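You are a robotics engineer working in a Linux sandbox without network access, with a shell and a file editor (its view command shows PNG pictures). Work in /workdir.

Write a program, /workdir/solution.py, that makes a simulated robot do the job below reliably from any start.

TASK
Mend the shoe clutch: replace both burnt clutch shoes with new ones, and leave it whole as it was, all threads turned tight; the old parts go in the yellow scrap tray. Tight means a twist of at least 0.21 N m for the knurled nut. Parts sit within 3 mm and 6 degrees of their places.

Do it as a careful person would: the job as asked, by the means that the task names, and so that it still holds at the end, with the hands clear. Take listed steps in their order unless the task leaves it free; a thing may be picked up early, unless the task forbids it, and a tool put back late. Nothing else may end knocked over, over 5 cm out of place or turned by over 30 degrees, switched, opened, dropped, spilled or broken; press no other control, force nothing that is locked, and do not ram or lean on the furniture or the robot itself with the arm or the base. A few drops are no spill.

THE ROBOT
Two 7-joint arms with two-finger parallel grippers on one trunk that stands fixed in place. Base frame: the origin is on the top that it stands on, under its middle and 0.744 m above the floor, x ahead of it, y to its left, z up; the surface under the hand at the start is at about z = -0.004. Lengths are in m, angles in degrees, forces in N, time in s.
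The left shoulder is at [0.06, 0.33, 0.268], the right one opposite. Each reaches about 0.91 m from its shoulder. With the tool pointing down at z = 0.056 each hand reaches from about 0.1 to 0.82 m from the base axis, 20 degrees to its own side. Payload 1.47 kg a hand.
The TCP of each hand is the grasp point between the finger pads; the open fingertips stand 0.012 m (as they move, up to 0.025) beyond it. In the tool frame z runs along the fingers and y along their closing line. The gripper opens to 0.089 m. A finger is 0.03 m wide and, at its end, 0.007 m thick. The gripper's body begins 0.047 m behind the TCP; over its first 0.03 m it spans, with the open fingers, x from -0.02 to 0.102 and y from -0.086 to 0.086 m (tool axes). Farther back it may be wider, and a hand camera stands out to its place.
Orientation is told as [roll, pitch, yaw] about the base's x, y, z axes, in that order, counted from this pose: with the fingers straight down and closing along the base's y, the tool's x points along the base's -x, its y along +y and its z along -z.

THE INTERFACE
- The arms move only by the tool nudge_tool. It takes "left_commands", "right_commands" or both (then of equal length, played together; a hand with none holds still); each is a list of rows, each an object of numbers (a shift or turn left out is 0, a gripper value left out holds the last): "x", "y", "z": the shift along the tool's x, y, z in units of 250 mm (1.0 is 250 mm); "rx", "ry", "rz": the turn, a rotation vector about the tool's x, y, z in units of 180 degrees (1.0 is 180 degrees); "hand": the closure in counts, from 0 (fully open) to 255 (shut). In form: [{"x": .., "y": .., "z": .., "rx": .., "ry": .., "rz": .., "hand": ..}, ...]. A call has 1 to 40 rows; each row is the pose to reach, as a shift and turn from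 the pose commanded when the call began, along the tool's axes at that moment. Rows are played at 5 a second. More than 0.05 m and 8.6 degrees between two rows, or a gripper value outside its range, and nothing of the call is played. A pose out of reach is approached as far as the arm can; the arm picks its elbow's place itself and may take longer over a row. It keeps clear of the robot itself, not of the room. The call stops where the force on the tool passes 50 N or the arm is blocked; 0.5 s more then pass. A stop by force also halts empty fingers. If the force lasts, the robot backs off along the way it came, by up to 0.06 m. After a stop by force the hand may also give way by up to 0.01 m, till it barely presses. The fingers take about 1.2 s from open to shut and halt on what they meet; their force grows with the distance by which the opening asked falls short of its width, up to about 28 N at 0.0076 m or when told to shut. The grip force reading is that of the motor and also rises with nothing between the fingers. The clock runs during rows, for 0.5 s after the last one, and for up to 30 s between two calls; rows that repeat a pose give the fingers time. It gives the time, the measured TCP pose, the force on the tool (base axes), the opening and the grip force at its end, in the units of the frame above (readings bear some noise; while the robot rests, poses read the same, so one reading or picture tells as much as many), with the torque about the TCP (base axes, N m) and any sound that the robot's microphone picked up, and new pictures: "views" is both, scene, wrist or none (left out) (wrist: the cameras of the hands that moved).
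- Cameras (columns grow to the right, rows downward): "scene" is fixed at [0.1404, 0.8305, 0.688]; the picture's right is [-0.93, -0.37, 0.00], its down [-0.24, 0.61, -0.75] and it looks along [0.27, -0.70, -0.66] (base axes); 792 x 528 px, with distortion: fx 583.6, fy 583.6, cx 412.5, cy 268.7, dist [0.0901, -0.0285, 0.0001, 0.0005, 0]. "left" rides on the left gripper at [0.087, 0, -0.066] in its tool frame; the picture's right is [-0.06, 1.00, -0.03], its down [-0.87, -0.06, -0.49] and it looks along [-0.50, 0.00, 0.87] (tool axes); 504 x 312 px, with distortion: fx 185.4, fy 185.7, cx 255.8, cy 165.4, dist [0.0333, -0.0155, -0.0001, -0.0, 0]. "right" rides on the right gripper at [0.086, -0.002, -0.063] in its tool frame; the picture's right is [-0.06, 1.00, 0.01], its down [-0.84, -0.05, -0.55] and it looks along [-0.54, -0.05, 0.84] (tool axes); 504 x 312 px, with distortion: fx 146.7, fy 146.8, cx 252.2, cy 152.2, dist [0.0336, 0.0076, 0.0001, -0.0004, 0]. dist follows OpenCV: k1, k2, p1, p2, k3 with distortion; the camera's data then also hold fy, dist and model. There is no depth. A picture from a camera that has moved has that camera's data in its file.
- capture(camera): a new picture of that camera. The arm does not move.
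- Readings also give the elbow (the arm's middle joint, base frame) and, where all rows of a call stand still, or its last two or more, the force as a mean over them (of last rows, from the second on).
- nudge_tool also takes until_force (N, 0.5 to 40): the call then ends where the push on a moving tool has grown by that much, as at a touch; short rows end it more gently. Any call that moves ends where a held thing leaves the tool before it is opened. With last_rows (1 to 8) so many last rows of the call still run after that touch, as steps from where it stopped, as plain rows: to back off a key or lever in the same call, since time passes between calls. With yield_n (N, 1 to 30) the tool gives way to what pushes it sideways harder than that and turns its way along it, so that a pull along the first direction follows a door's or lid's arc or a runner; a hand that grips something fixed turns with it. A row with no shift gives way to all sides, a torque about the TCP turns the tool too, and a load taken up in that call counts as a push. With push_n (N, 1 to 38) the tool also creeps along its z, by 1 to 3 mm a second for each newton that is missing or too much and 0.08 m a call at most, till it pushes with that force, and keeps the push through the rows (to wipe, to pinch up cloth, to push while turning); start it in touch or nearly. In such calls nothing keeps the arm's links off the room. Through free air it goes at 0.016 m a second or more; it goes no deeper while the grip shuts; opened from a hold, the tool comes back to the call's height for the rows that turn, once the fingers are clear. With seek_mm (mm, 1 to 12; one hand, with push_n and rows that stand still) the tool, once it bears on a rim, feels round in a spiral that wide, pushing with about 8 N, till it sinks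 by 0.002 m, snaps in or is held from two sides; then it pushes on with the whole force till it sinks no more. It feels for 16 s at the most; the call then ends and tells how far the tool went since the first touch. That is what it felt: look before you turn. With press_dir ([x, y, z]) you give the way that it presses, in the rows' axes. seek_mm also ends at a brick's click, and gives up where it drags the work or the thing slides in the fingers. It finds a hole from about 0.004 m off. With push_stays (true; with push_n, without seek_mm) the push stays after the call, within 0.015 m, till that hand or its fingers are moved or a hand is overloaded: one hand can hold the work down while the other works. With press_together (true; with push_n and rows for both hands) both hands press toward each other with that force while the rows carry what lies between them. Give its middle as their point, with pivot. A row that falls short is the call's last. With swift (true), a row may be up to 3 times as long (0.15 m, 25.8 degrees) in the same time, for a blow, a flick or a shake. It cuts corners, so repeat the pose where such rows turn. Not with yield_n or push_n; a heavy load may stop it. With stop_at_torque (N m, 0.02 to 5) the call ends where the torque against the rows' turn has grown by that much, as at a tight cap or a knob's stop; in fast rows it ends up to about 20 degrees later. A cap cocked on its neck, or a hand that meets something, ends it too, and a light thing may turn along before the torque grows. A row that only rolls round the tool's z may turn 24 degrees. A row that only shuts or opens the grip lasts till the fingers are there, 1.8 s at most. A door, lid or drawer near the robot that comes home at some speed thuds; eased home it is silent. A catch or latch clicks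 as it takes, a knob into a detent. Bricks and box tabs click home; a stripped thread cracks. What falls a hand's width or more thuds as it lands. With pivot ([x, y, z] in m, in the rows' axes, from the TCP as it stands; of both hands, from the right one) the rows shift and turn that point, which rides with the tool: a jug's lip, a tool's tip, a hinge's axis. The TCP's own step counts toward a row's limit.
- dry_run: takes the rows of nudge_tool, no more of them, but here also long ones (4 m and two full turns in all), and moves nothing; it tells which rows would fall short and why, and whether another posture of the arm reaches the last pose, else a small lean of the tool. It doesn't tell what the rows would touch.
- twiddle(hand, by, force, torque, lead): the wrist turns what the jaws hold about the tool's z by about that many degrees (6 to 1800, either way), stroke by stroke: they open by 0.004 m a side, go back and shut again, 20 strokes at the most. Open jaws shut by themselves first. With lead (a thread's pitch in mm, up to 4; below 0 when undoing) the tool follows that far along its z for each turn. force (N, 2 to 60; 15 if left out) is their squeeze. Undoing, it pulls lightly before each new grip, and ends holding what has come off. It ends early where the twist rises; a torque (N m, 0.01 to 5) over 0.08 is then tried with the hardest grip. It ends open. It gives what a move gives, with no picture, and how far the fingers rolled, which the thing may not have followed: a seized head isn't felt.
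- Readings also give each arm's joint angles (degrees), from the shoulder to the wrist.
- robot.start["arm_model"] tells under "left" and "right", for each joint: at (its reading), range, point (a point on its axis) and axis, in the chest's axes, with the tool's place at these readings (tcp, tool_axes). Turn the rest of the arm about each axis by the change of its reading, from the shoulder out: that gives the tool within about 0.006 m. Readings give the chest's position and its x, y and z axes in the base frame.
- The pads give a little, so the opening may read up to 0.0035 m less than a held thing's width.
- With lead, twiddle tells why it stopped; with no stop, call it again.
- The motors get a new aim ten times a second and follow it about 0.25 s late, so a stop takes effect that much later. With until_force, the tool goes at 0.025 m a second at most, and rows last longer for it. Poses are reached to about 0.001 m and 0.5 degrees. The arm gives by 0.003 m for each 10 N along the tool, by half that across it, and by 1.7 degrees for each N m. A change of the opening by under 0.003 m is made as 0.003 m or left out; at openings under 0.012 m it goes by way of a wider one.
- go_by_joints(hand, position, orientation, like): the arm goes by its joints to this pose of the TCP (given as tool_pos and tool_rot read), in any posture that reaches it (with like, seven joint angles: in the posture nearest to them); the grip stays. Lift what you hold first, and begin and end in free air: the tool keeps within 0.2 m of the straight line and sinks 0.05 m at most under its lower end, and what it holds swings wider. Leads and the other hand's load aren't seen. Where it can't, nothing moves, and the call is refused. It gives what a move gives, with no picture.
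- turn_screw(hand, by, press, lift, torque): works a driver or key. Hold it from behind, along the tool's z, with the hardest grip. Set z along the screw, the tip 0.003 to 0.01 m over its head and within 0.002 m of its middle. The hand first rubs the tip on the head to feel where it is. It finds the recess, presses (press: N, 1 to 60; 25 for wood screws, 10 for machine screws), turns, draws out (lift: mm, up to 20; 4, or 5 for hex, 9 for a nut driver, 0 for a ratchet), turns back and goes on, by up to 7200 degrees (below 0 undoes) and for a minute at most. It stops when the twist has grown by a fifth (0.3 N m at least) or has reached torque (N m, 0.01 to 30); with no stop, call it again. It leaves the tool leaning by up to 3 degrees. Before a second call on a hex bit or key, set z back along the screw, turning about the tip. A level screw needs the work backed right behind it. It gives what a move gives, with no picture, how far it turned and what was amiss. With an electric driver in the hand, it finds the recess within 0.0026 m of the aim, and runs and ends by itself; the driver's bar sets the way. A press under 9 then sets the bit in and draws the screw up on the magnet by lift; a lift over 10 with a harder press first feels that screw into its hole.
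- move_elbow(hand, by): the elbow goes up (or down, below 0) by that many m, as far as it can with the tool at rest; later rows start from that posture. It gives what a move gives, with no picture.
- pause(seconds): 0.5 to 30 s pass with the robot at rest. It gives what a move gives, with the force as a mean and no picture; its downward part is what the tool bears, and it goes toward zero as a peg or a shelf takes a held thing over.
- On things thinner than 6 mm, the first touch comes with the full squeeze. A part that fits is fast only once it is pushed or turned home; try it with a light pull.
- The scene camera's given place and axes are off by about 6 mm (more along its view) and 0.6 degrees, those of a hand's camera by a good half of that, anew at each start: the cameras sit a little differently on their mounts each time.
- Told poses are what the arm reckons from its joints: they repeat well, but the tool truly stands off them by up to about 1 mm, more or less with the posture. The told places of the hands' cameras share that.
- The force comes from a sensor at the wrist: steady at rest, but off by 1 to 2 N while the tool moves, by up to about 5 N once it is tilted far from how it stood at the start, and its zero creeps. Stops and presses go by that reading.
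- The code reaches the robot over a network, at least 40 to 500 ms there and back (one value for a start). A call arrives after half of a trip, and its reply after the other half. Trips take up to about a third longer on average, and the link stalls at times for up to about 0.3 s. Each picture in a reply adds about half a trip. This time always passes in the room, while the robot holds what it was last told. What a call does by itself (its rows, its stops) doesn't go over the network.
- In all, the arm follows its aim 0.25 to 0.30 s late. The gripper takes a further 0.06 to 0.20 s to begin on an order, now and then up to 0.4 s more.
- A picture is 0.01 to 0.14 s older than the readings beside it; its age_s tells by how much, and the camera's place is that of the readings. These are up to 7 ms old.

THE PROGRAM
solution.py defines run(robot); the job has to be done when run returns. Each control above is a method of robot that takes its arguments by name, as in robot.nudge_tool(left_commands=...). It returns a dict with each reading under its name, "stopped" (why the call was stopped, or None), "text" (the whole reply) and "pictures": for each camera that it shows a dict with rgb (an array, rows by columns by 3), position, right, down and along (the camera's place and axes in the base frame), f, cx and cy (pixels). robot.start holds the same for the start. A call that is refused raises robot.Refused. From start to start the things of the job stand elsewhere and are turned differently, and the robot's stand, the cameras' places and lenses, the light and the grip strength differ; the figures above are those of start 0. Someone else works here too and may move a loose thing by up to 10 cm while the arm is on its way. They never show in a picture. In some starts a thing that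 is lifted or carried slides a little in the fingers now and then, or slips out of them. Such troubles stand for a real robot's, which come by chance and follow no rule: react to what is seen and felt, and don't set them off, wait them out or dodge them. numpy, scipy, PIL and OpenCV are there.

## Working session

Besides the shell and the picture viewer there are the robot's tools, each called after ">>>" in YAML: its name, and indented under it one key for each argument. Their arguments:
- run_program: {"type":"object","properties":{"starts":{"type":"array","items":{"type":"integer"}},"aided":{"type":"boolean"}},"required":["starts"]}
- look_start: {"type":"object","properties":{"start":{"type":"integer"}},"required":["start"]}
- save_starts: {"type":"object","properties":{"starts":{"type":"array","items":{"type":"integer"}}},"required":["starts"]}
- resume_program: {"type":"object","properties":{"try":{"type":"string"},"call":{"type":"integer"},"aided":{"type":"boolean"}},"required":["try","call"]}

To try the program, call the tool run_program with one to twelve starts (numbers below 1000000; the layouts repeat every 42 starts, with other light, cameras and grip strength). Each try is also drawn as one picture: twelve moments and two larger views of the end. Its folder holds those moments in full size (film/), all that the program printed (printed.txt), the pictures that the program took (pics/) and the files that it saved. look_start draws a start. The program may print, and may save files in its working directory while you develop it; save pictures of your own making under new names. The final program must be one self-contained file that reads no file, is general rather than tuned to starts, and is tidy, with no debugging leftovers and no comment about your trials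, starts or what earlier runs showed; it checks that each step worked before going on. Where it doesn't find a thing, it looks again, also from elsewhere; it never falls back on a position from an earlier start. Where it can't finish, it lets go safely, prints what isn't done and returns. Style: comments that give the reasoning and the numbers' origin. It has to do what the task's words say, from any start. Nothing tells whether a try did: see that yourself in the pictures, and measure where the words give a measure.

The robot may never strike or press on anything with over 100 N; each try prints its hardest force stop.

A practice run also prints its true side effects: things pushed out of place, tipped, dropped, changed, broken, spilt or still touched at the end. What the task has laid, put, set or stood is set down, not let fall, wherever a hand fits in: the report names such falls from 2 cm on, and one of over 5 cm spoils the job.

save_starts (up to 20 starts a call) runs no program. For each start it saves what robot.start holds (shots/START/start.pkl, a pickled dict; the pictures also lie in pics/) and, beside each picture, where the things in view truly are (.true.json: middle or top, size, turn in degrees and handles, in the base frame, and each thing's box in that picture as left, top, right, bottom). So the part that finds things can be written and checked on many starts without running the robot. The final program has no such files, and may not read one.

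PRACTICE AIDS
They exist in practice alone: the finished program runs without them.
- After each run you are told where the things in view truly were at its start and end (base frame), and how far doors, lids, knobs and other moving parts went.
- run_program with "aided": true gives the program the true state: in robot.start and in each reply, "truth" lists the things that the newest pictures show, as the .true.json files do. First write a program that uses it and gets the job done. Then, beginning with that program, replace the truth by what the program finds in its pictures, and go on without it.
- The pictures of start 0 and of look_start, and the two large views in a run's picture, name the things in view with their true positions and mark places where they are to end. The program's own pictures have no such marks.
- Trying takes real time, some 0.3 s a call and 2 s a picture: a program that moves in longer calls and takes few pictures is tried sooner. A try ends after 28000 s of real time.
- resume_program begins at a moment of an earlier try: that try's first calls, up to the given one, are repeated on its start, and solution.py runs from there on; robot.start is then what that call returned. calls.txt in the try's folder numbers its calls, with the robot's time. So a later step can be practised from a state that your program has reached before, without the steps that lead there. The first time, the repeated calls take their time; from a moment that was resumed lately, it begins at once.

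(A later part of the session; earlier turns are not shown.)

```bash
cd /workdir && cat > dev/table2.py <<'E'
import json,pickle,glob,os
import numpy as np
names=set()
for s in sorted(int(x) for x in os.listdir('shots')):
    d=pickle.load(open(f'shots/{s}/start.pkl','rb'))
    th={}
    for c in ('scene','left','right'):
        for t in json.load(open(f'shots/{s}/pics/000_{c}.true.json'))['things']:
            if 'centre' in t: th[(t['name'],tuple(t['centre']))]=t
    T=list(th.values())
    g=lambda n:[t for t in T if t['name']==n]
    dr=g('clutch drum')[0]
    w=lambda a:int((a+180)%360-180)
    f=lambda t:'(%.2f %.2f %d)'%(t['centre'][0],t['centre'][1],t['yaw'])
    out=[str(s),'D'+f(dr),'z%.3f'%(dr['foot_top_z'][1]-0.083),'b',str([w(t['yaw']-dr['yaw']) for t in g('burnt clutch shoe')]),'g',str([w(t['yaw']-dr['yaw']) for t in g('relined clutch shoe') if t['centre'][2]>0.025]),'pn',str([w(t['yaw']-dr['yaw']) for t in g('side plate')+g('knurled nut')]),'N']+[f(t) for t in g('relined clutch shoe') if t['centre'][2]<0.025]+['T']+[f(t) for t in g('yellow scrap tray')]+['Lf']+[f(t) for t in g('leaflet')]
    print(' '.join(out))
    names|={t['name'] for t in T}
print(names)
E
python3 dev/table2.py
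cat > dev/sheet.py <<'E'
import sys,cv2,numpy as np
def sheet(files,out,cols,scale):
    ims=[]
    for f in files:
        im=cv2.imread(f); im=cv2.resize(im,None,fx=scale,fy=scale,interpolation=cv2.INTER_AREA if scale<1 else cv2.INTER_CUBIC)
        cv2.putText(im,'/'.join(f.replace('/pics','').split('/')[-2:])[-28:],(3,12),0,0.4,(0,255,255),1); ims.append(im)
    h=max(i.shape[0] for i in ims);w=max(i.shape[1] for i in ims)
    rows=(len(ims)+cols-1)//cols
    S=np.zeros((rows*h,cols*w,3),np.uint8)
    for k,i in enumerate(ims): S[k//cols*h:k//cols*h+i.shape[0],k%cols*w:k%cols*w+i.shape[1]]=i
    cv2.imwrite(out,S)
if __name__=='__main__':
    sheet(sys.argv[4:],sys.argv[1],int(sys.argv[2]),float(sys.argv[3]))
E
python3 dev/sheet.py dev/s1.png 4 0.5 $(for i in 2 3 4 5 6 7 8 9 10 11 12 13 14 15 16 17; do echo shots/$i/pics/000_scene.png; done)
```

```text
0 D(0.28 0.10 -90) z-0.004 b [150] g [] pn [0, 0] N (0.30 -0.02 -68) (0.23 -0.16 -24) T (0.25 0.41 -97) Lf (0.57 -0.00 -97)
1 D(0.28 0.16 -146) z-0.004 b [] g [-90] pn [0, 0] N (0.19 0.06 48) (0.17 -0.00 54) T (0.51 0.35 -135) Lf (0.47 -0.03 -150)
2 D(0.26 0.21 -92) z-0.004 b [30] g [-90] pn [0, 0] N (0.29 -0.05 131) (0.13 0.20 136) T (0.25 0.52 -105) Lf (0.51 0.17 -76)
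3 D(0.20 0.17 -143) z-0.010 b [] g [] pn [0, 0] N (0.25 0.29 65) (0.12 0.10 34) T (0.44 0.37 -155) Lf (0.42 -0.01 -140)
4 D(0.20 0.26 -78) z-0.002 b [150] g [-90] pn [0, 0] N (0.10 0.08 93) (0.34 0.25 13) T (0.13 0.54 -73) Lf (0.50 0.32 -70)
5 D(0.29 0.12 -99) z-0.008 b [150] g [] pn [0, 0] N (0.12 -0.07 -144) (0.21 -0.07 155) T (0.31 0.40 -114) Lf (0.54 0.12 -100)
6 D(0.25 0.22 -86) z-0.008 b [30, 150] g [] pn [0, 0] N (0.38 0.12 -3) (0.27 0.03 -152) T (0.20 0.51 -75) Lf (0.56 0.14 -93)
7 D(0.30 0.12 -101) z-0.009 b [150] g [-90] pn [0, 0] N (0.29 -0.05 -172) (0.17 0.00 -18) T (0.35 0.43 -112) Lf (0.50 0.08 -94)
8 D(0.26 0.20 -135) z-0.004 b [] g [-90] pn [0, 0] N (0.19 0.11 -80) (0.17 0.23 -30) T (0.44 0.41 -144) Lf (0.33 -0.02 -144)
9 D(0.26 0.14 -80) z-0.009 b [150] g [] pn [0, 0] N (0.37 -0.14 152) (0.04 0.13 -45) T (0.22 0.44 -64) Lf (0.50 0.29 -85)
10 D(0.27 0.32 -94) z-0.003 b [30] g [] pn [0, 0] N (0.29 -0.05 51) (0.18 0.07 -63) T (0.28 0.64 -107) Lf (0.45 0.26 -97)
11 D(0.30 0.15 -100) z-0.004 b [] g [] pn [0, 0] N (0.23 -0.04 21) (0.15 -0.16 120) T (0.35 0.43 -81) Lf (0.53 0.15 -111)
12 D(0.22 0.22 -81) z-0.006 b [30, 150] g [] pn [0, 0] N (0.08 0.14 153) (0.25 0.01 69) T (0.18 0.50 -84) Lf (0.53 0.30 -78)
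13 D(0.22 -0.00 -104) z-0.008 b [30, 150] g [] pn [0, 0] N (0.33 0.08 13) (0.18 -0.29 98) T (0.27 0.28 -85) Lf (0.48 -0.15 -102)
14 D(0.27 0.20 -92) z-0.002 b [150] g [-90] pn [0, 0] N (0.32 -0.01 172) (0.43 0.20 -160) T (0.26 0.48 -104) Lf (0.57 0.11 -92)
15 D(0.27 0.16 -89) z-0.002 b [30, 150] g [-90] pn [0, 0] N (0.13 0.03 -127) (0.22 -0.01 -30) T (0.25 0.45 -80) Lf (0.55 0.29 -81)
16 D(0.27 0.18 -96) z-0.009 b [150] g [] pn [0, 0] N (0.22 -0.07 -42) (0.26 -0.14 56) T (0.30 0.45 -96) Lf (0.53 0.24 -105)
17 D(0.22 0.27 -79) z-0.003 b [30, 150] g [] pn [0, 0] N (0.31 0.13 -8) (0.07 0.18 14) T (0.15 0.54 -96) Lf (0.47 0.37 -92)
18 D(0.26 0.20 -80) z-0.008 b [150] g [] pn [0, 0] N (0.31 0.02 -41) (0.15 -0.11 179) T (0.18 0.48 -68) Lf (0.55 0.23 -67)
19 D(0.29 0.17 -102) z-0.001 b [150] g [] pn [0, 0] N (0.10 0.13 31) (0.32 0.00 -165) T (0.34 0.45 -93) Lf (0.59 0.22 -115)
20 D(0.28 0.14 -145) z-0.001 b [150] g [-90] pn [0, 0] N (0.16 0.09 -51) (0.21 -0.02 37) T (0.51 0.32 -163) Lf (0.55 -0.01 -154)
21 D(0.26 0.12 -93) z-0.004 b [30, 150] g [] pn [0, 0] N (0.17 -0.09 168) (0.26 -0.09 -100) T (0.26 0.43 -108) Lf (0.54 0.03 -78)
22 D(0.33 0.21 -103) z-0.009 b [150] g [-90] pn [0, 0] N (0.27 0.12 52) (0.31 -0.06 -29) T (0.37 0.48 -118) Lf (0.52 0.03 -99)
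23 D(0.20 0.26 -125) z-0.001 b [30] g [] pn [0, 0] N (0.16 0.43 113) (-0.02 0.12 33) T (0.35 0.52 -107) Lf
24 D(0.27 0.12 -95) z-0.006 b [150] g [-90] pn [0, 0] N (0.24 0.01 7) (0.17 0.20 0) T (0.29 0.44 -109) Lf (0.51 0.20 -106)
25 D(0.31 0.12 -102) z-0.005 b [] g [] pn [0, 0] N (0.22 0.16 31) (0.36 -0.04 -47) T (0.34 0.43 -109) Lf (0.57 -0.03 -95)
26 D(0.23 0.15 -81) z-0.003 b [150] g [] pn [0, 0] N (0.34 0.06 12) (0.14 0.08 92) T (0.20 0.43 -62) Lf (0.49 0.10 -71)
27 D(0.22 0.30 -82) z-0.001 b [30, 150] g [] pn [0, 0] N (0.15 0.09 -46) (0.32 0.16 -31) T (0.14 0.58 -68) Lf (0.50 0.36 -68)
28 D(0.28 0.21 -140) z-0.006 b [] g [-90] pn [0, 0] N (0.03 0.12 -77) (0.14 0.20 -56) T (0.49 0.44 -140) Lf (0.34 0.00 -146)
29 D(0.33 0.21 -102) z-0.007 b [150] g [] pn [0, 0] N (0.20 0.13 42) (0.31 -0.03 139) T (0.35 0.52 -112) Lf (0.60 0.04 -104)
30 D(0.25 0.14 -136) z-0.008 b [150] g [] pn [0, 0] N (0.16 0.07 153) (-0.09 0.07 29) T (0.47 0.36 -142) Lf (0.45 -0.04 -130)
31 D(0.22 0.25 -78) z-0.005 b [30] g [] pn [0, 0] N (0.29 0.06 32) (0.19 0.00 -174) T (0.15 0.53 -70) Lf (0.43 0.29 -67)
32 D(0.27 0.14 -80) z-0.004 b [150] g [] pn [0, 0] N (0.16 0.05 111) T (0.20 0.42 -71) Lf (0.55 0.11 -98)
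33 D(0.20 0.28 -80) z-0.009 b [] g [] pn [0, 0] N (0.21 0.04 3) (0.24 0.16 -84) T (0.12 0.58 -70) Lf (0.46 0.34 -100)
34 D(0.27 0.18 -87) z-0.006 b [150] g [] pn [0, 0] N (0.25 0.05 -162) (0.14 0.16 -55) T (0.22 0.48 -87) Lf (0.52 0.17 -89)
35 D(0.23 0.28 -89) z-0.007 b [30] g [-90] pn [0, 0] N (0.27 0.42 -41) (0.24 0.15 119) T (0.20 0.58 -77) Lf (0.48 0.40 -94)
36 D(0.23 0.15 -89) z-0.004 b [30, 150] g [] pn [0, 0] N (0.24 -0.11 109) (0.17 0.01 61) T (0.20 0.46 -100) Lf (0.51 0.18 -80)
37 D(0.23 0.29 -79) z-0.002 b [150] g [] pn [0, 0] N (0.25 0.10 11) (0.13 0.01 178) T (0.18 0.57 -90) Lf (0.50 0.26 -77)
38 D(0.24 0.12 -95) z-0.005 b [150] g [] pn [0, 0] N (0.30 -0.05 170) (0.20 -0.10 -47) T (0.24 0.41 -85) Lf (0.52 0.01 -104)
39 D(0.27 0.15 -139) z-0.009 b [150] g [-90] pn [0, 0] N (0.14 0.22 -149) (0.16 0.08 -141) T (0.48 0.35 -134) Lf (0.42 -0.06 -152)
40 D(0.26 0.18 -84) z-0.010 b [30, 150] g [] pn [0, 0] N (0.24 -0.01 -128) (0.32 0.07 19) T (0.24 0.48 -93) Lf (0.55 0.14 -91)
41 D(0.26 0.19 -85) z-0.001 b [30, 150] g [-90] pn [0, 0] N (0.31 -0.03 65) (0.17 -0.05 -27) T (0.20 0.47 -72) Lf (0.48 0.32 -69)
42 D(0.23 0.15 -90) z-0.005 b [150] g [] pn [0, 0] N (0.26 0.03 -68) (0.18 -0.11 -24) T (0.20 0.46 -97) Lf (0.52 0.05 -97)
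43 D(0.28 0.16 -146) z-0.001 b [] g [] pn [0, 0] N (0.19 0.06 48) (0.17 -0.00 54) T (0.51 0.35 -135) Lf (0.47 -0.03 -150)
84 D(0.28 0.10 -90) z-0.002 b [30, 150] g [] pn [0, 0] N (0.30 -0.02 -68) (0.23 -0.16 -24) T (0.25 0.41 -97) Lf (0.57 -0.00 -97)
{'relined clutch shoe', 'tool rest', 'burnt clutch shoe', 'knurled nut', 'wheel hood', 'yellow scrap tray', 'peg holder', 'side plate', 'leaflet', 'clutch drum'}
```

View /workdir/dev/s1.png

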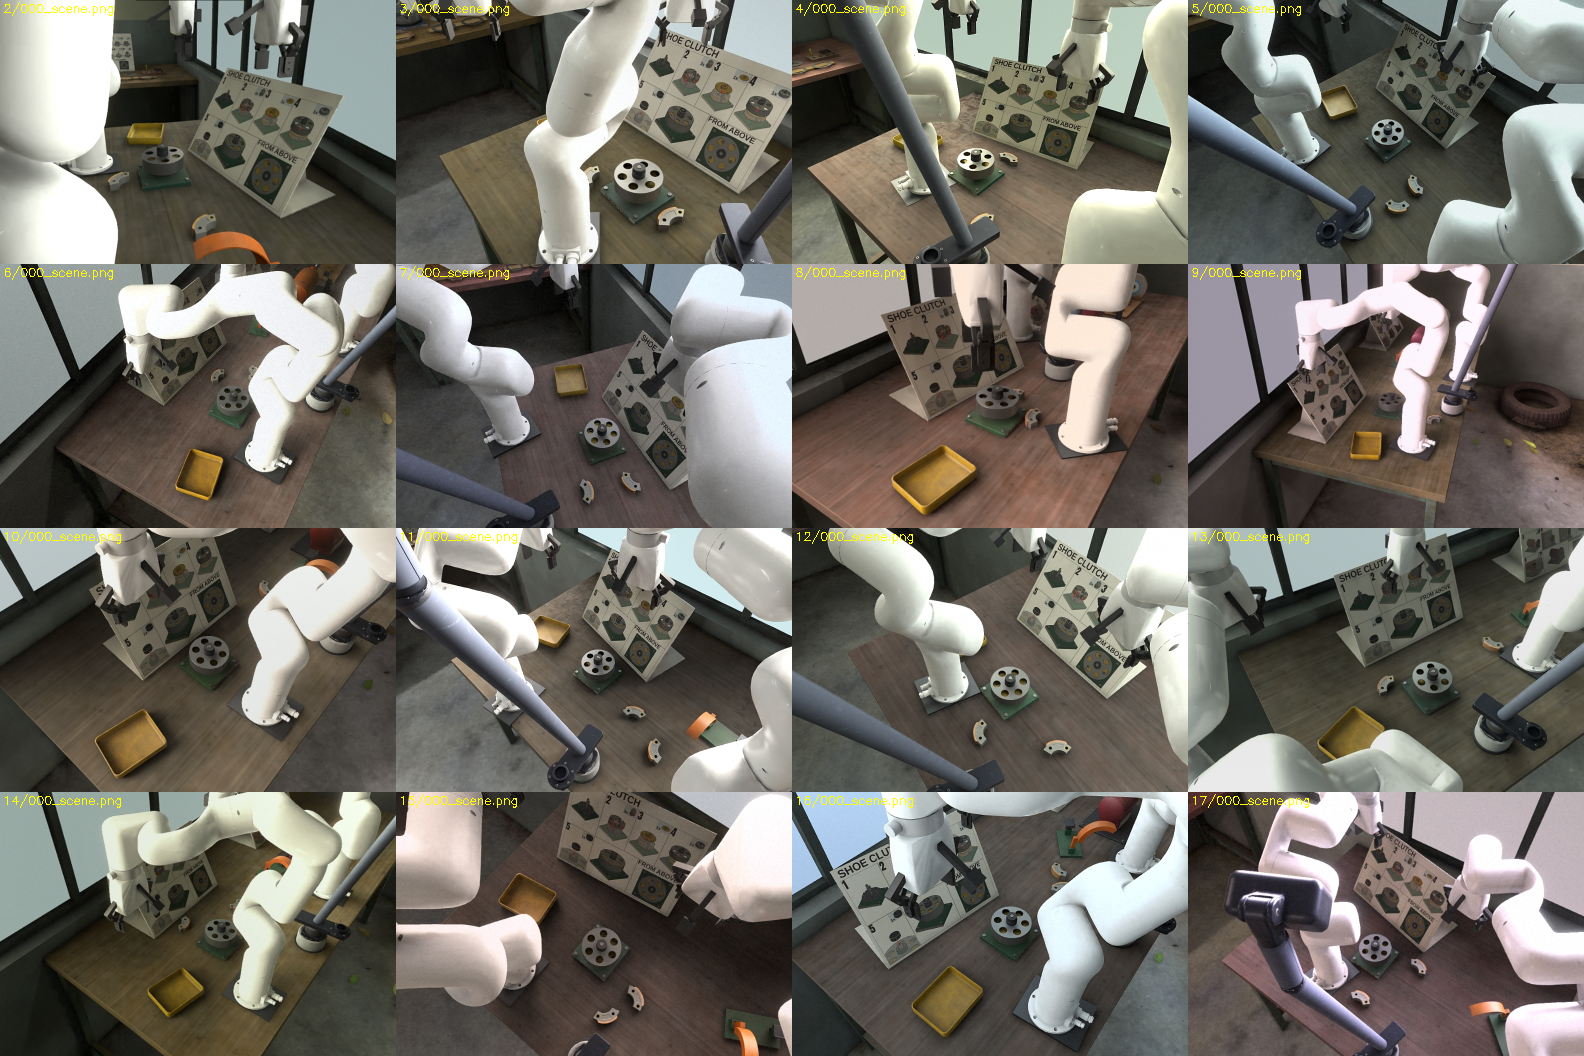

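```bash
cd /workdir && cat > dev/lib0.py <<'E'
import numpy as np, cv2, pickle, json
from scipy.spatial.transform import Rotation as Rot
DOWN = np.diag([-1.0, 1.0, -1.0])
def rpy(r): return Rot.from_euler('xyz', r, degrees=True).as_matrix() @ DOWN
def to_rpy(R): return Rot.from_matrix(R @ DOWN).as_euler('xyz', degrees=True)
class Arm:
    def __init__(s, robot, side):
        s.robot, s.side = robot, side
        s.take(robot.start)
    def take(s, r):
        s.r = r
        k = s.side
        if k+'_tool_pos' in r:
            s.p = np.array(r[k+'_tool_pos']); s.R = rpy(r[k+'_tool_rot'])
            s.F = np.array(r[k+'_wrist_force']); s.gap = r[k+'_finger_gap']; s.q = r[k+'_joint angles']; s.T=np.array(r[k+'_torque'])
        return r
    def show(s, tag=''):
        k=s.side; r=s.r
        print(tag, 't',r['time_s'],'p', r[k+'_tool_pos'], 'rot', r[k+'_tool_rot'], 'F', r[k+'_wrist_force'], 'T', r[k+'_torque'], 'gap', r[k+'_finger_gap'], r[k+'_grasp_force'], 'q', s.q, 'STOP' if r['stopped'] else '', r['stopped'] or '')
    def rows(s, p, R=None, hand=None, step=0.03, turn=8, hold=0):
        R = s.R if R is None else R
        d = s.R.T @ (np.array(p) - s.p); w = Rot.from_matrix(s.R.T @ R).as_rotvec(degrees=True)
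        n = max(1, int(np.ceil(max(np.linalg.norm(d)/step, np.linalg.norm(w)/turn))))
        out = []
        for i in list(range(1, n+1))+[n]*hold:
            a = d*i/n/0.25; b = w*i/n/180
            row = dict(x=a[0], y=a[1], z=a[2], rx=b[0], ry=b[1], rz=b[2])
            if hand is not None: row['hand'] = hand
            out.append({k: float(v) for k, v in row.items()})
        return out
    def move(s, p, R=None, hand=None, step=0.03, turn=8, hold=0, **kw):
        return s.take(s.robot.nudge_tool(**{s.side+'_commands': s.rows(p, R, hand, step, turn, hold)}, **kw))
    def raw(s, rows, **kw):
        return s.take(s.robot.nudge_tool(**{s.side+'_commands': rows}, **kw))
    def grip(s, hand, **kw):
        return s.raw([dict(hand=hand)], **kw)
E
cat dev/lib0.py > solution.py; cat >> solution.py <<'E'
def run(robot):
    L = Arm(robot,'left'); R = Arm(robot,'right')
    print(robot.start['truth'])
    # leaflet
    for y,z in ((-0.12,0.25),(0.0,0.25),(-0.12,0.13),(0.0,0.13)):
        R.move([0.43+0.1*y,y,z], rpy([0,-35,-7]), views='wrist'); R.show()
    print(R.r['text'])
    R.move([0.35,-0.2,0.3], rpy([0,0,0])); R.show()
    L.move([0.40,0.3,0.3], rpy([0,0,0])); L.show()
    for y,z in ((0.12,0.25),(0.12,0.15)):
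        L.move([0.44+0.1*y,y,z], rpy([0,-35,-7]), views='wrist'); L.show()
    L.move([0.285,0.101,0.2], rpy([0,0,0]), views='wrist'); L.show()
    L.move([0.285,0.101,0.125], rpy([0,0,0]), views='wrist'); L.show()
    L.move([0.32,0.101,0.14], rpy([0,30,0]), views='wrist'); L.show()
    L.move([0.32,-0.02,0.15], rpy([0,30,0]), views='wrist'); L.show()
    L.move([0.33,-0.02,0.07], rpy([0,30,0]), views='wrist'); L.show()
    L.move([0.305,-0.02,0.05], rpy([0,0,0]), views='wrist'); L.show()
    L.move([0.305,-0.02,0.25], rpy([0,0,0]), views='both'); L.show()
E
```

```text
(no output)
```

>>> run_program:
  starts: [0]
  aided: true

```text
start 0: the program ran to its end; ended at 28 s after 15 calls; force stops 0; side effects: none; picture: runs/005_start0/film.png
truly, at the start (base frame, m): side plate middle [0.284, 0.101, 0.056], turned -90.0 degrees; clutch drum middle [0.285, 0.101, 0.055], turned -90.0 degrees; relined clutch shoe middle [0.305, -0.019, 0.006], turned -68.0 degrees; relined clutch shoe middle [0.233, -0.16, 0.006], turned -24.0 degrees; knurled nut middle [0.285, 0.101, 0.085], turned -90.0 degrees; burnt clutch shoe middle [0.301, 0.13, 0.04], turned 60.0 degrees; yellow scrap tray top [0.249, 0.406, 0.0], turned -97.0 degrees; leaflet middle [0.569, -0.004, 0.128], turned -97.0 degrees; yellow scrap tray middle [0.249, 0.406, 0.01], turned -97.0 degrees; wheel hood middle [0.291, -0.361, 0.067], turned -84.0 degrees
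truly, at the end (base frame, m): side plate middle [0.284, 0.101, 0.056], turned -90.0 degrees; clutch drum middle [0.285, 0.101, 0.055], turned -90.0 degrees; relined clutch shoe middle [0.305, -0.019, 0.006], turned -68.0 degrees; relined clutch shoe middle [0.233, -0.16, 0.006], turned -24.0 degrees; relined clutch shoe middle [0.25, 0.101, 0.04], turned -180.0 degrees; knurled nut middle [0.285, 0.101, 0.085], turned -90.0 degrees; burnt clutch shoe middle [0.301, 0.13, 0.04], turned 60.0 degrees; yellow scrap tray top [0.249, 0.406, 0.0], turned -97.0 degrees; leaflet middle [0.569, -0.004, 0.128], turned -97.0 degrees; wheel hood middle [0.291, -0.361, 0.067], turned -84.0 degrees; peg holder middle [0.358, -0.409, 0.013], turned -84.0 degrees; tool rest middle [0.364, -0.464, 0.035], turned -84.0 degrees; yellow scrap tray middle [0.249, 0.406, 0.01], turned -97.0 degrees
, 0.0, 0.0]
left_wrist_force: [-0.2, 0.0, 0.0]
left_torque: [0.0, -0.03, 0.0]
left_finger_gap: 0.0888
left_grasp_force: 0.0
left_joint angles: [-43.0, -13.8, 17.4, 116.7, 4.2, 76.5, 152.9]
left_elbow: [0.055, 0.3039, 0.5649]
right_tool_pos: [0.43, 0.0003, 0.1301]
right_tool_rot: [0.0, -34.9, -7.0]
right_wrist_force: [-1.0, -0.8, -1.3]
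right_torque: [0.1, -0.25, 0.07]
right_finger_gap: 0.0888
right_grasp_force: 0.1
right_joint angles: [16.6, 6.6, 33.1, 133.8, -62.5, 36.5, -73.2]
right_elbow: [0.1261, -0.2798, 0.5542]
right joints allow a turn about the tool's z of: [250.0, -100.0]
chest position: [-0.0001, 0.0, 0.2679]
chest axes: [[1.0, 0.0001, 0.0], [-0.0001, 1.0, 0.0], [0.0, 0.0, 1.0]]
 t 10.4 p [0.3493, -0.1999, 0.2996] rot [0.3, -0.6, 0.4] F [0.2, 0.1, -0.3] T [-0.02, 0.02, 0.01] gap 0.0888 0.0 q [22.0, -32.4, 1.7, 134.8, 1.0, 76.9, -157.2]  
 t 12.6 p [0.3993, 0.2997, 0.2997] rot [0.1, 0.0, 0.0] F [0.1, 0.3, 0.0] T [-0.04, 0.02, 0.0] gap 0.0888 0.0 q [-32.1, -31.9, 29.2, 130.3, 15.1, 78.6, 170.2]  
 t 14.8 p [0.452, 0.1203, 0.2505] rot [0.0, -34.7, -7.1] F [-0.7, -0.2, 0.0] T [0.02, -0.08, 0.0] gap 0.0888 0.1 q [-32.4, -50.1, 62.2, 146.2, 53.8, 36.3, 167.1]  
 t 16.5 p [0.4532, 0.1202, 0.1496] rot [-0.4, -35.1, -6.8] F [-0.3, 0.1, -0.5] T [-0.01, -0.08, -0.02] gap 0.0888 0.1 q [-40.8, -34.4, 84.1, 150.8, 68.5, 11.7, 158.6]  
 t 18.6 p [0.2869, 0.1003, 0.1993] rot [0.4, -1.2, 0.0] F [0.4, 0.0, -0.5] T [0.01, 0.05, 0.01] gap 0.0888 0.1 q [-36.4, -74.7, 59.5, 142.4, 56.2, 93.9, 175.4]  
 t 19.7 p [0.2861, 0.1006, 0.1868] rot [0.3, -0.7, 0.0] F [0.2, 0.0, 0.1] T [0.01, 0.02, 0.0] gap 0.0888 0.0 q [-36.1, -74.7, 61.1, 143.7, 57.6, 92.9, 175.2]  
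 t 21.4 p [0.3206, 0.1005, 0.14] rot [-0.3, 30.4, -0.4] F [0.1, 0.2, -0.2] T [-0.02, 0.02, 0.03] gap 0.0888 0.2 q [-71.0, -52.4, 86.7, 122.7, 50.9, 103.0, 170.3]  
 t 23.3 p [0.3198, -0.0199, 0.1488] rot [0.5, 29.6, 0.4] F [0.2, -0.2, -0.1] T [0.02, 0.05, 0.0] gap 0.0888 0.2 q [-79.4, -92.5, 68.9, 103.7, 84.5, 140.6, 175.5]  
 t 25.0 p [0.3285, -0.0199, 0.0694] rot [-0.5, 30.5, -0.7] F [0.2, -0.1, 0.2] T [0.01, 0.01, 0.01] gap 0.0888 0.0 q [-77.0, -90.1, 82.5, 106.2, 86.0, 127.7, 175.3]  
 t 26.1 p [0.3298, -0.0187, 0.0702] rot [-0.5, 29.2, -0.2] F [0.3, 0.1, 0.0] T [-0.02, 0.03, 0.02] gap 0.0888 0.1 q [-77.3, -96.5, 77.8, 107.3, 90.8, 132.7, 175.4]  
 t 27.4 p [0.3248, -0.0194, 0.098] rot [-0.4, 24.7, -0.5] F [0.4, 0.0, 0.0] T [-0.01, 0.05, 0.01] gap 0.0888 0.0 q [-75.4, -100.2, 70.8, 110.1, 91.7, 136.0, 175.4]
```

```bash
cd /workdir && ls runs/005_start0 runs/005_start0/pics runs/005_start0/film; cat runs/005_start0/calls.txt; head -c 2500 runs/005_start0/printed.txt; python3 dev/sheet.py dev/s1.png 3 1.2 runs/005_start0/pics/0{01,02,03,04,05,06,07,08,09,10,11,12,13,14}_*t.png 2>&1 | tail -1
```

```text
runs/005_start0:
calls.txt
film
film.png
pics
printed.txt
solution.py

runs/005_start0/film:
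00_0s.png
01_6s.png
02_6s.png
03_13s.png
04_13s.png
05_19s.png
06_19s.png
07_25s.png
08_25s.png
09_27s.png
10_27s.png
11_28s.png

runs/005_start0/pics:
000_left.json
000_left.png
000_right.json
000_right.png
000_scene.json
000_scene.png
001_right.json
001_right.png
002_right.json
002_right.png
003_right.json
003_right.png
005_right.json
005_right.png
009_left.json
009_left.png
010_left.json
010_left.png
011_left.json
011_left.png
013_left.json
013_left.png
014_left.json
014_left.png
015_left.json
015_left.png
016_left.json
016_left.png
018_left.json
018_left.png
019_left.json
019_left.png
019_scene.json
019_scene.png
1 1.7 s nudge_tool
2 3.4 s nudge_tool
3 5.5 s nudge_tool
4 7.5 s nudge_tool
5 10.4 s nudge_tool
6 12.6 s nudge_tool
7 14.8 s nudge_tool
8 16.5 s nudge_tool
9 18.6 s nudge_tool
10 19.7 s nudge_tool
11 21.4 s nudge_tool
12 23.3 s nudge_tool
13 25.0 s nudge_tool
14 26.1 s nudge_tool
15 27.4 s nudge_tool
[{'name': 'side plate', 'centre': [0.284, 0.101, 0.056], 'size': [0.094, 0.093, 0.013], 'yaw': -90.0, 'tilt': 0, 'foot_top_z': [0.05, 0.063]}, {'name': 'clutch drum', 'centre': [0.285, 0.101, 0.055], 'size': [0.116, 0.116, 0.047], 'yaw': -90.0, 'tilt': 0, 'foot_top_z': [0.031, 0.079]}, {'name': 'relined clutch shoe', 'centre': [0.305, -0.019, 0.006], 'size': [0.038, 0.077, 0.02], 'yaw': -68.0, 'tilt': 0, 'foot_top_z': [-0.004, 0.016]}, {'name': 'relined clutch shoe', 'centre': [0.233, -0.16, 0.006], 'size': [0.038, 0.077, 0.02], 'yaw': -24.0, 'tilt': 0, 'foot_top_z': [-0.004, 0.016]}, {'name': 'knurled nut', 'centre': [0.285, 0.101, 0.085], 'size': [0.03, 0.029, 0.013], 'yaw': -90.0, 'tilt': 0, 'foot_top_z': [0.079, 0.092]}, {'name': 'burnt clutch shoe', 'centre': [0.301, 0.13, 0.04], 'size': [0.035, 0.077, 0.02], 'yaw': 60.0, 'tilt': 0, 'foot_top_z': [0.03, 0.05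]}, {'name': 'yellow scrap tray', 'top': [0.249, 0.406, 0.0], 'size': [0.14, 0.11], 'yaw': -97.0}, {'name': 'leaflet', 'centre': [0.569, -0.004, 0.128], 'size': [0.42, 0.193, 0.265], 'yaw': -97.0, 'tilt': 0, 'foot_top_z': [-0.004, 0.261]}, {'name': 'yellow scrap tray', 'centre': [0.249, 0.406, 0.01], 'size': [0.15, 0.12, 0.028], 'yaw': -97.0, 'tilt': 0, 'foot_top_z': [-0.004, 0.024]}, {'name': 'wheel hood', 'centre': [0.291, -0.361, 0.067], 'size': [0.032, 0.13, 0.128], 'yaw': -84.0, 'tilt': 3, 'foot_top_z': [0.0, 0.134]}]
 t 1.7 p [0.4176, -0.1193, 0.25] rot [-0.1, -35.1, -7.0] F [-1.3, -0.4, -0.7] T [0.07, -0.22, 0.04] gap 0.0888 0.1 q [22.0, -28.1, 16.2, 149.4, -29.3, 35.6, -114.2]  
 t 3.4 p [0.4309, -0.0002, 0.2504] rot [0.0, -34.8, -7.2] F [-1.0, -0.4, -1.3] T [0.04, -0.27, 0.03] gap 0.0888 0.1 q [20.8, -8.1, 29.5, 129.4, -37.3, 44.2, -98.0]  
 t 5.5 p [0.4178, -0.1203, 0.1293] rot [0.2, -34.9, -7.1] F [-1.1, -0.5, -1.1] T [0.08, -0.23, 0.04] gap 0.0888 0.0 q [9.6, -11.8, 24.4, 154.0, -62.1, 19.8, -82.0]  
 t 7.5 p [0.43, 0.0003, 0.1301] rot [0.0, -34.9, -7.0] F [-1.0, -0.8, -1.3] T [0.1, -0.25, 0.07] gap 0.0888 0.1 q [16.6, 6.6, 33.1, 133.8, -62.5, 36.5, -73.2]  
time_s: 7.5
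left_tool_pos: [0.4379, 0.4936, 0.3134]
left_tool_rot: [0.0, 0.0, 0.0]
left_wrist_force: [-0.2, 0.0, 0.0]
left_torque: [0.0, -0.03, 0.0]
left_finger_gap: 0.0888
left_grasp_force: 0.0
left_joint angles: [-43.0, -13.8, 17.4, 116.7, 4.2, 76.5, 152.9]
left_elbow: [0.055, 0.3039, 0.5649]
right_tool_pos: [0.43, 0.0003, 0.1301]
right_tool_rot: [0.0, -34.9, -7.0]
right_wrist_force: [-1.0, -0.8, -1.3]
right_torque: [0.1, -0.25, 0
```

```bash
cd /workdir && python3 - <<'E'
import cv2,numpy as np
P='runs/005_start0/pics/'
ims=[cv2.resize(cv2.rotate(cv2.imread(P+f+'.png'),cv2.ROTATE_180),None,fx=1.6,fy=1.6,interpolation=cv2.INTER_CUBIC) for f in ('001_right','002_right','003_right','005_right','009_left','010_left')]
cv2.imwrite('dev/s1.png',np.vstack([np.hstack(ims[i:i+2]) for i in (0,2,4)]))
ims=[cv2.resize(cv2.rotate(cv2.imread(P+f+'.png'),cv2.ROTATE_180),None,fx=1.6,fy=1.6,interpolation=cv2.INTER_CUBIC) for f in ('011_left','014_left','015_left','016_left')]
cv2.imwrite('dev/s2.png',np.vstack([np.hstack(ims[i:i+2]) for i in (0,2)]))
E
```

```text
(no output)
```

View /workdir/dev/s1.png

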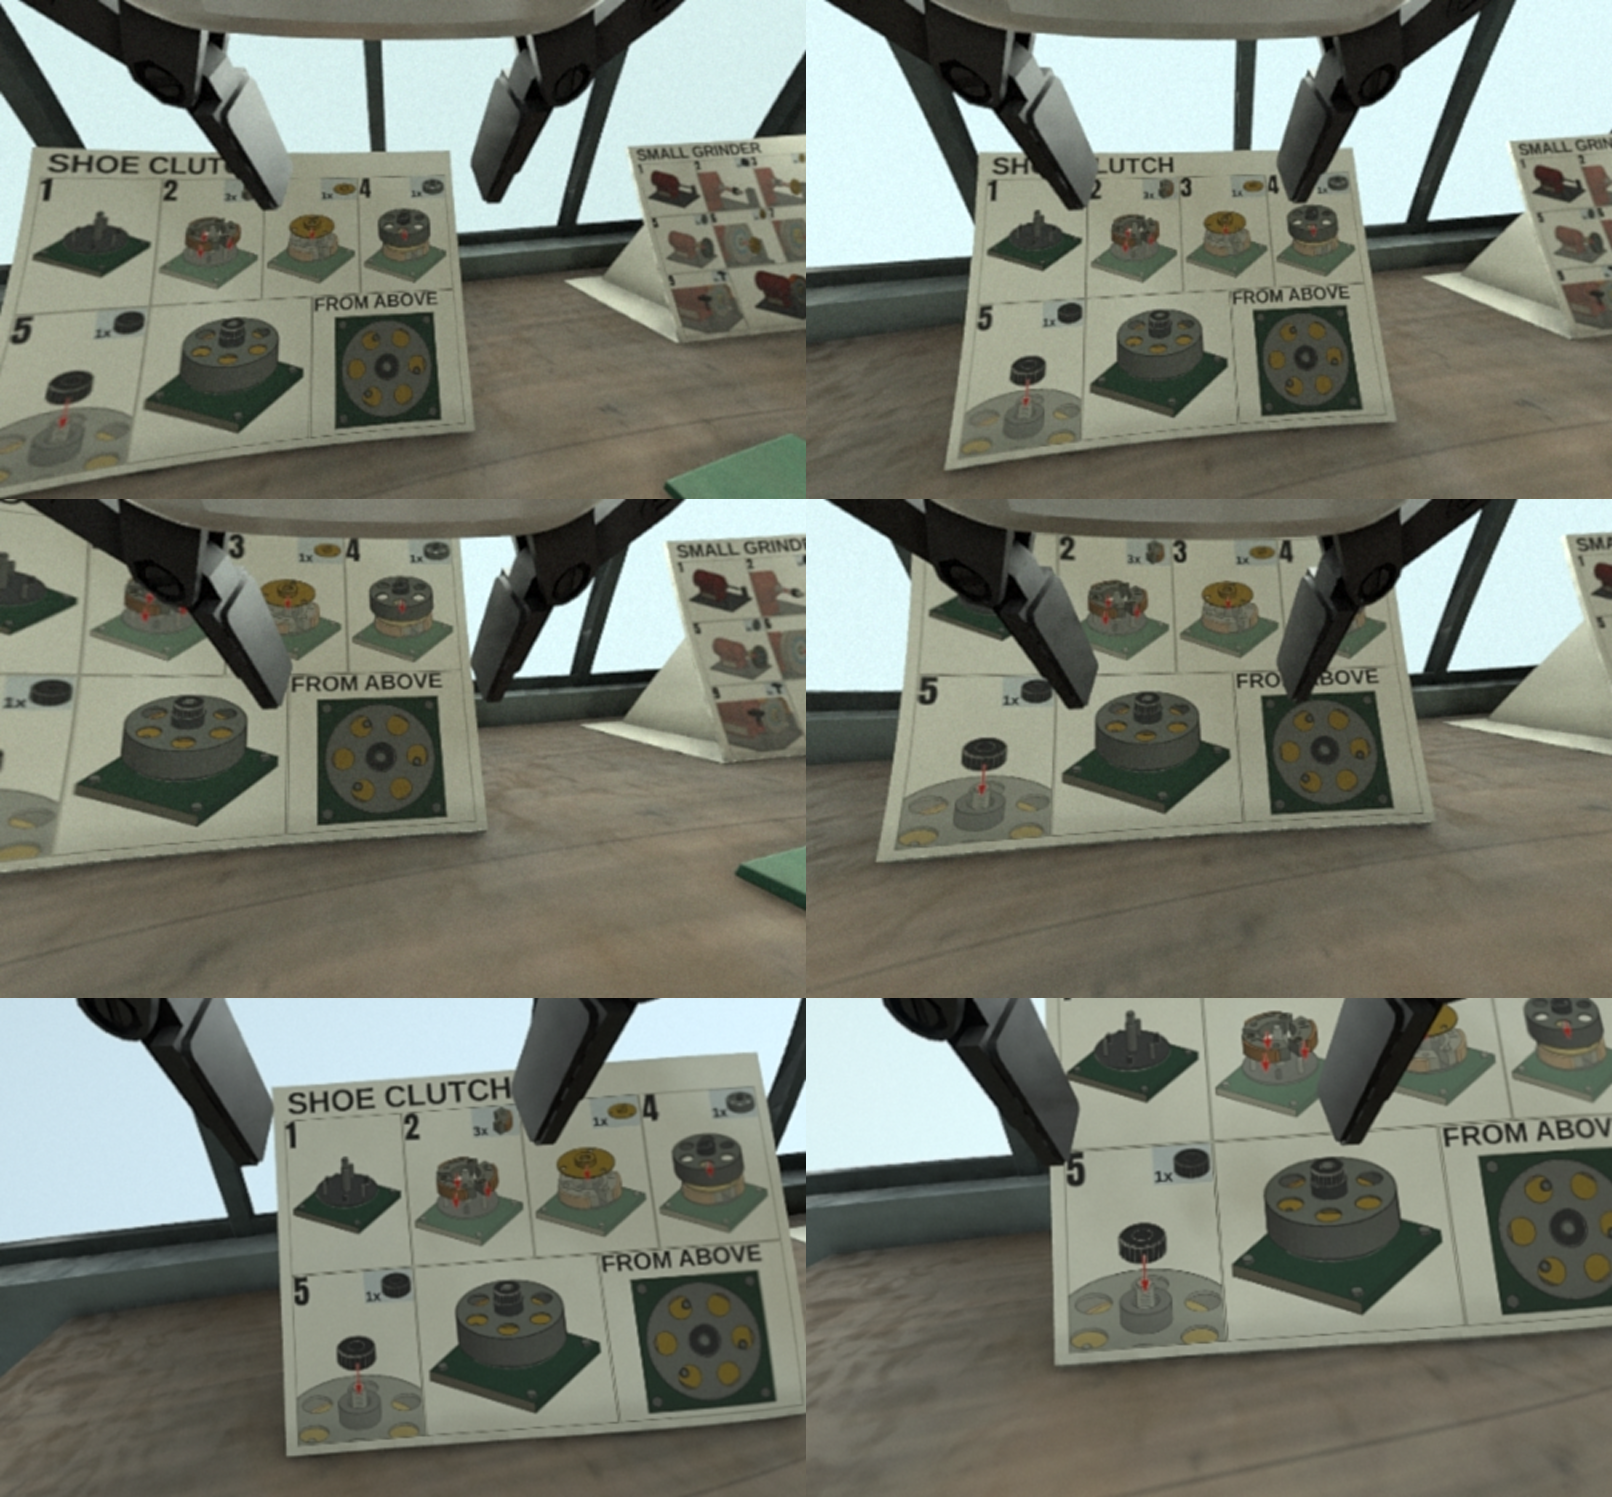

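View /workdir/dev/s2.png

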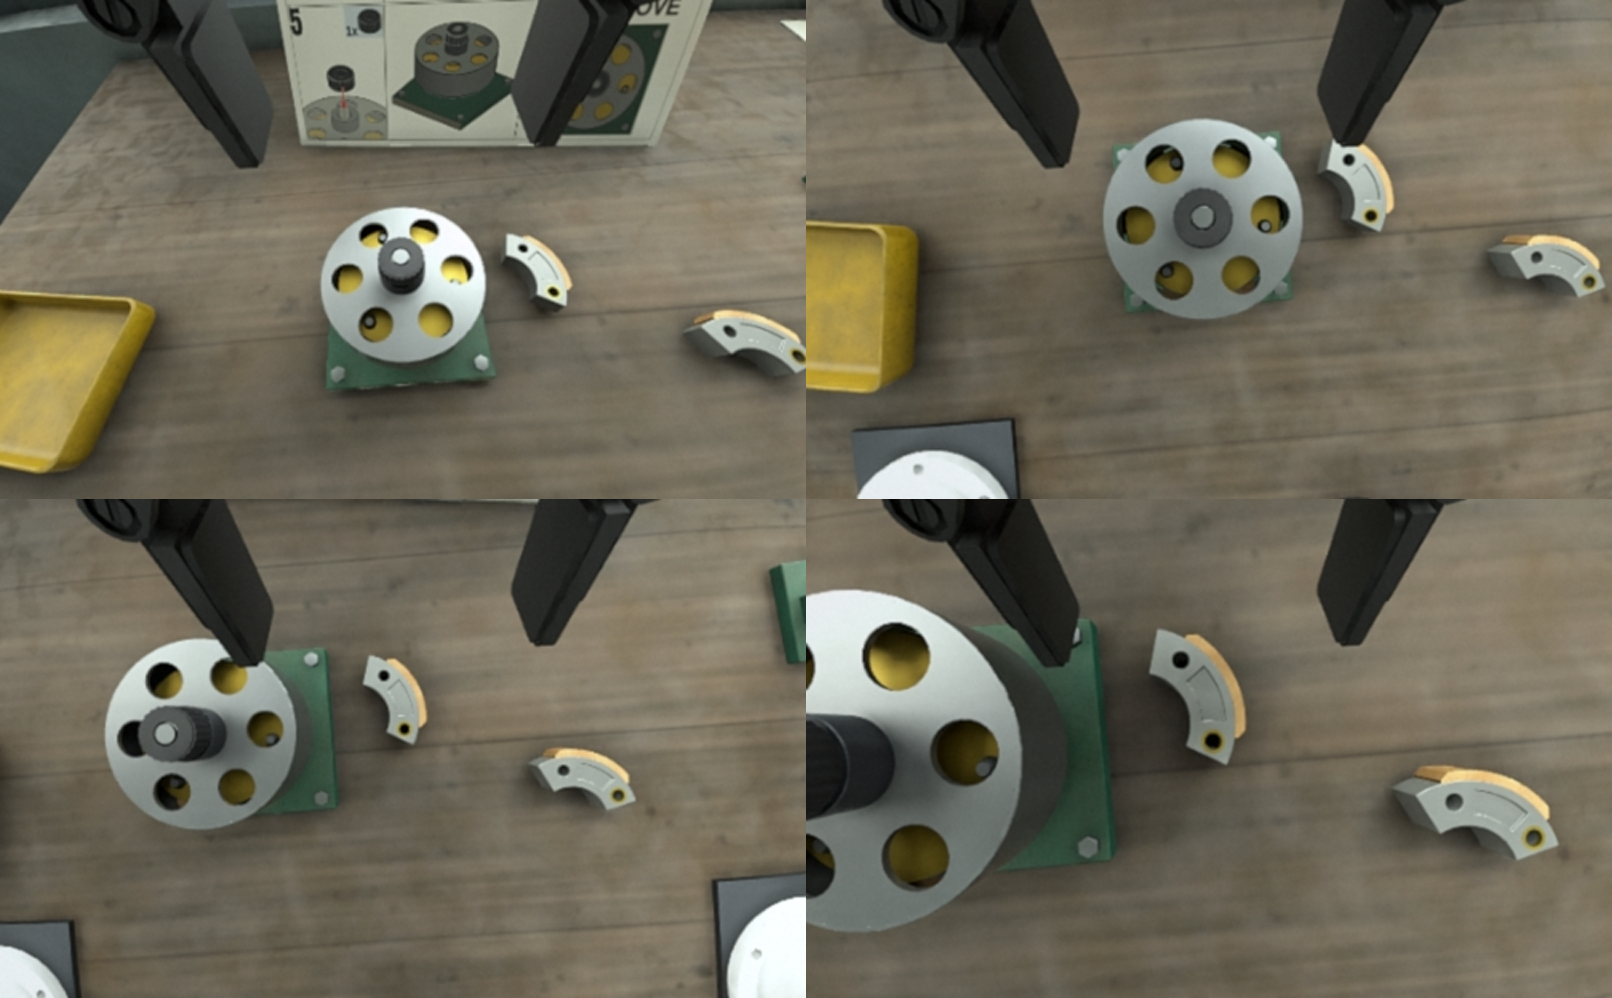

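```bash
cd /workdir && cat dev/lib0.py > solution.py; cat >> solution.py <<'E'
def tr(r,*names):
    for t in r.get('truth') or []:
        if any(n in t['name'] for n in names): print('    ',t['name'],t.get('centre'),t['yaw'],t.get('tilt'),t.get('foot_top_z'))
def extra(r):
    print('   TEXT', [l for l in r['text'].split('\n') if not l.startswith(('left_','right_','chest','time_s'))], [k for k in r if not k.startswith(('left_','right_','chest'))])
def run(robot):
    L = Arm(robot,'left'); R = Arm(robot,'right')
    R.move([0.35,-0.3,0.35], rpy([0,0,30])); R.show()
    L.move([0.35,0.35,0.3], rpy([0,0,-90])); L.show()
    c=np.array([0.285,0.101,0])
    L.move(c+[0,0,0.16], rpy([0,0,-180]), views='both'); L.show()
    for h in (50,100,150,200,255,120):
        L.grip(h, views='wrist'); L.show(h)
    L.move(c+[0,0,0.106], rpy([0,0,-180]), views='both', until_force=5); L.show()
    L.grip(255, views='wrist'); L.show('nut')
    for i in range(10):
        r=L.take(robot.twiddle(hand='left', by=-180, force=40, lead=-2.0)); L.show('tw'); extra(r)
        r=robot.capture(camera='left'); tr(r,'nut','drum')
        if 'off' in L.r['text']: break
    extra(r)
E
```

```text
(no output)
```

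>>> run_program:
  starts: [0]
  aided: true

```text
start 0: the program ran to its end; ended at 269 s after 31 calls; force stops 0; side effects: none; picture: runs/006_start0/film.png
truly, at the start (base frame, m): side plate middle [0.284, 0.101, 0.056], turned -90.0 degrees; clutch drum middle [0.285, 0.101, 0.055], turned -90.0 degrees; relined clutch shoe middle [0.305, -0.019, 0.006], turned -68.0 degrees; relined clutch shoe middle [0.233, -0.16, 0.006], turned -24.0 degrees; knurled nut middle [0.285, 0.101, 0.085], turned -90.0 degrees; burnt clutch shoe middle [0.301, 0.13, 0.04], turned 60.0 degrees; yellow scrap tray top [0.249, 0.406, 0.0], turned -97.0 degrees; leaflet middle [0.569, -0.004, 0.128], turned -97.0 degrees; yellow scrap tray middle [0.249, 0.406, 0.01], turned -97.0 degrees; wheel hood middle [0.291, -0.361, 0.067], turned -84.0 degrees
truly, at the end (base frame, m): side plate middle [0.284, 0.101, 0.056], turned -90.0 degrees; clutch drum middle [0.285, 0.101, 0.055], turned -90.0 degrees; relined clutch shoe middle [0.305, -0.019, 0.006], turned -68.0 degrees; relined clutch shoe middle [0.233, -0.16, 0.006], turned -24.0 degrees; relined clutch shoe middle [0.25, 0.101, 0.04], turned -180.0 degrees; knurled nut middle [0.285, 0.101, 0.091], turned -93.0 degrees; yellow scrap tray top [0.249, 0.406, 0.0], turned -97.0 degrees; wheel hood middle [0.291, -0.361, 0.067], turned -84.0 degrees; leaflet middle [0.569, -0.004, 0.128], turned -97.0 degrees; yellow scrap tray middle [0.249, 0.406, 0.01], turned -97.0 degrees; tool rest middle [0.364, -0.464, 0.035], turned -84.0 degrees; peg holder middle [0.358, -0.409, 0.013], turned -84.0 degrees
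-0.1, 0.1] T [0.01, -0.02, 0.0] gap 0.0453 0.1 q [15.6, -20.7, 31.1, 156.5, 16.7, 42.2, 33.3]  
   TEXT ['fingers rolled: -180.0', 'strokes: 3'] ['stopped', 'text', 'time_s', 'fingers rolled', 'strokes', 'truth', 'pictures']
     clutch drum [0.285, 0.101, 0.055] -90.0 0 [0.031, 0.079]
     knurled nut [0.285, 0.101, 0.088] 90.0 0 [0.082, 0.095]
tw t 170.5 p [0.2848, 0.1016, 0.1095] rot [0.9, -0.1, -179.2] F [0.1, 0.2, 0.2] T [-0.02, 0.0, 0.0] gap 0.0453 0.1 q [17.2, -20.5, 29.4, 156.7, 15.9, 41.9, 33.9]  
   TEXT ['fingers rolled: -180.0', 'strokes: 3'] ['stopped', 'text', 'time_s', 'fingers rolled', 'strokes', 'truth', 'pictures']
     clutch drum [0.285, 0.101, 0.055] -90.0 0 [0.031, 0.079]
     knurled nut [0.285, 0.101, 0.089] -91.0 0 [0.082, 0.095]
tw t 195.2 p [0.2842, 0.1017, 0.11] rot [1.1, -0.2, -179.3] F [0.3, -0.2, 0.0] T [0.03, 0.04, 0.0] gap 0.0453 0.1 q [18.6, -20.5, 27.9, 156.8, 15.6, 41.9, 34.1]  
   TEXT ['fingers rolled: -180.0', 'strokes: 3'] ['stopped', 'text', 'time_s', 'fingers rolled', 'strokes', 'truth', 'pictures']
     clutch drum [0.285, 0.101, 0.055] -90.0 0 [0.031, 0.079]
     knurled nut [0.285, 0.101, 0.089] 89.0 0 [0.083, 0.096]
tw t 219.6 p [0.2848, 0.1018, 0.1107] rot [1.3, -0.5, -178.9] F [0.2, 0.2, 0.2] T [-0.03, 0.01, 0.0] gap 0.0453 0.1 q [16.4, -20.9, 29.9, 156.6, 17.2, 42.4, 32.9]  
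   TEXT ['fingers rolled: -180.0', 'strokes: 3'] ['stopped', 'text', 'time_s', 'fingers rolled', 'strokes', 'truth', 'pictures']
     clutch drum [0.285, 0.101, 0.055] -90.0 0 [0.031, 0.079]
     knurled nut [0.285, 0.101, 0.09] -91.0 0 [0.084, 0.097]
tw t 244.3 p [0.2848, 0.1019, 0.1112] rot [1.7, -0.5, -178.9] F [-0.1, 0.0, 0.2] T [0.0, -0.03, 0.0] gap 0.0453 0.0 q [18.0, -20.9, 28.0, 156.9, 16.8, 42.1, 33.2]  
   TEXT ['fingers rolled: -180.0', 'strokes: 3'] ['stopped', 'text', 'time_s', 'fingers rolled', 'strokes', 'truth', 'pictures']
     clutch drum [0.285, 0.101, 0.055] -90.0 0 [0.031, 0.079]
     knurled nut [0.285, 0.101, 0.091] 88.0 0 [0.084, 0.097]
tw t 268.3 p [0.2852, 0.102, 0.1117] rot [2.0, -0.5, -178.9] F [0.0, 0.1, 0.1] T [-0.02, -0.01, 0.0] gap 0.0453 0.0 q [17.4, -21.1, 28.5, 156.9, 17.5, 42.1, 32.4]  
   TEXT ['fingers rolled: -180.0', 'strokes: 3'] ['stopped', 'text', 'time_s', 'fingers rolled', 'strokes', 'truth', 'pictures']
     clutch drum [0.285, 0.101, 0.055] -90.0 0 [0.031, 0.079]
     knurled nut [0.285, 0.101, 0.091] -93.0 0 [0.085, 0.098]
   TEXT ['taken'] ['stopped', 'text', 'taken', 'truth', 'pictures']
```

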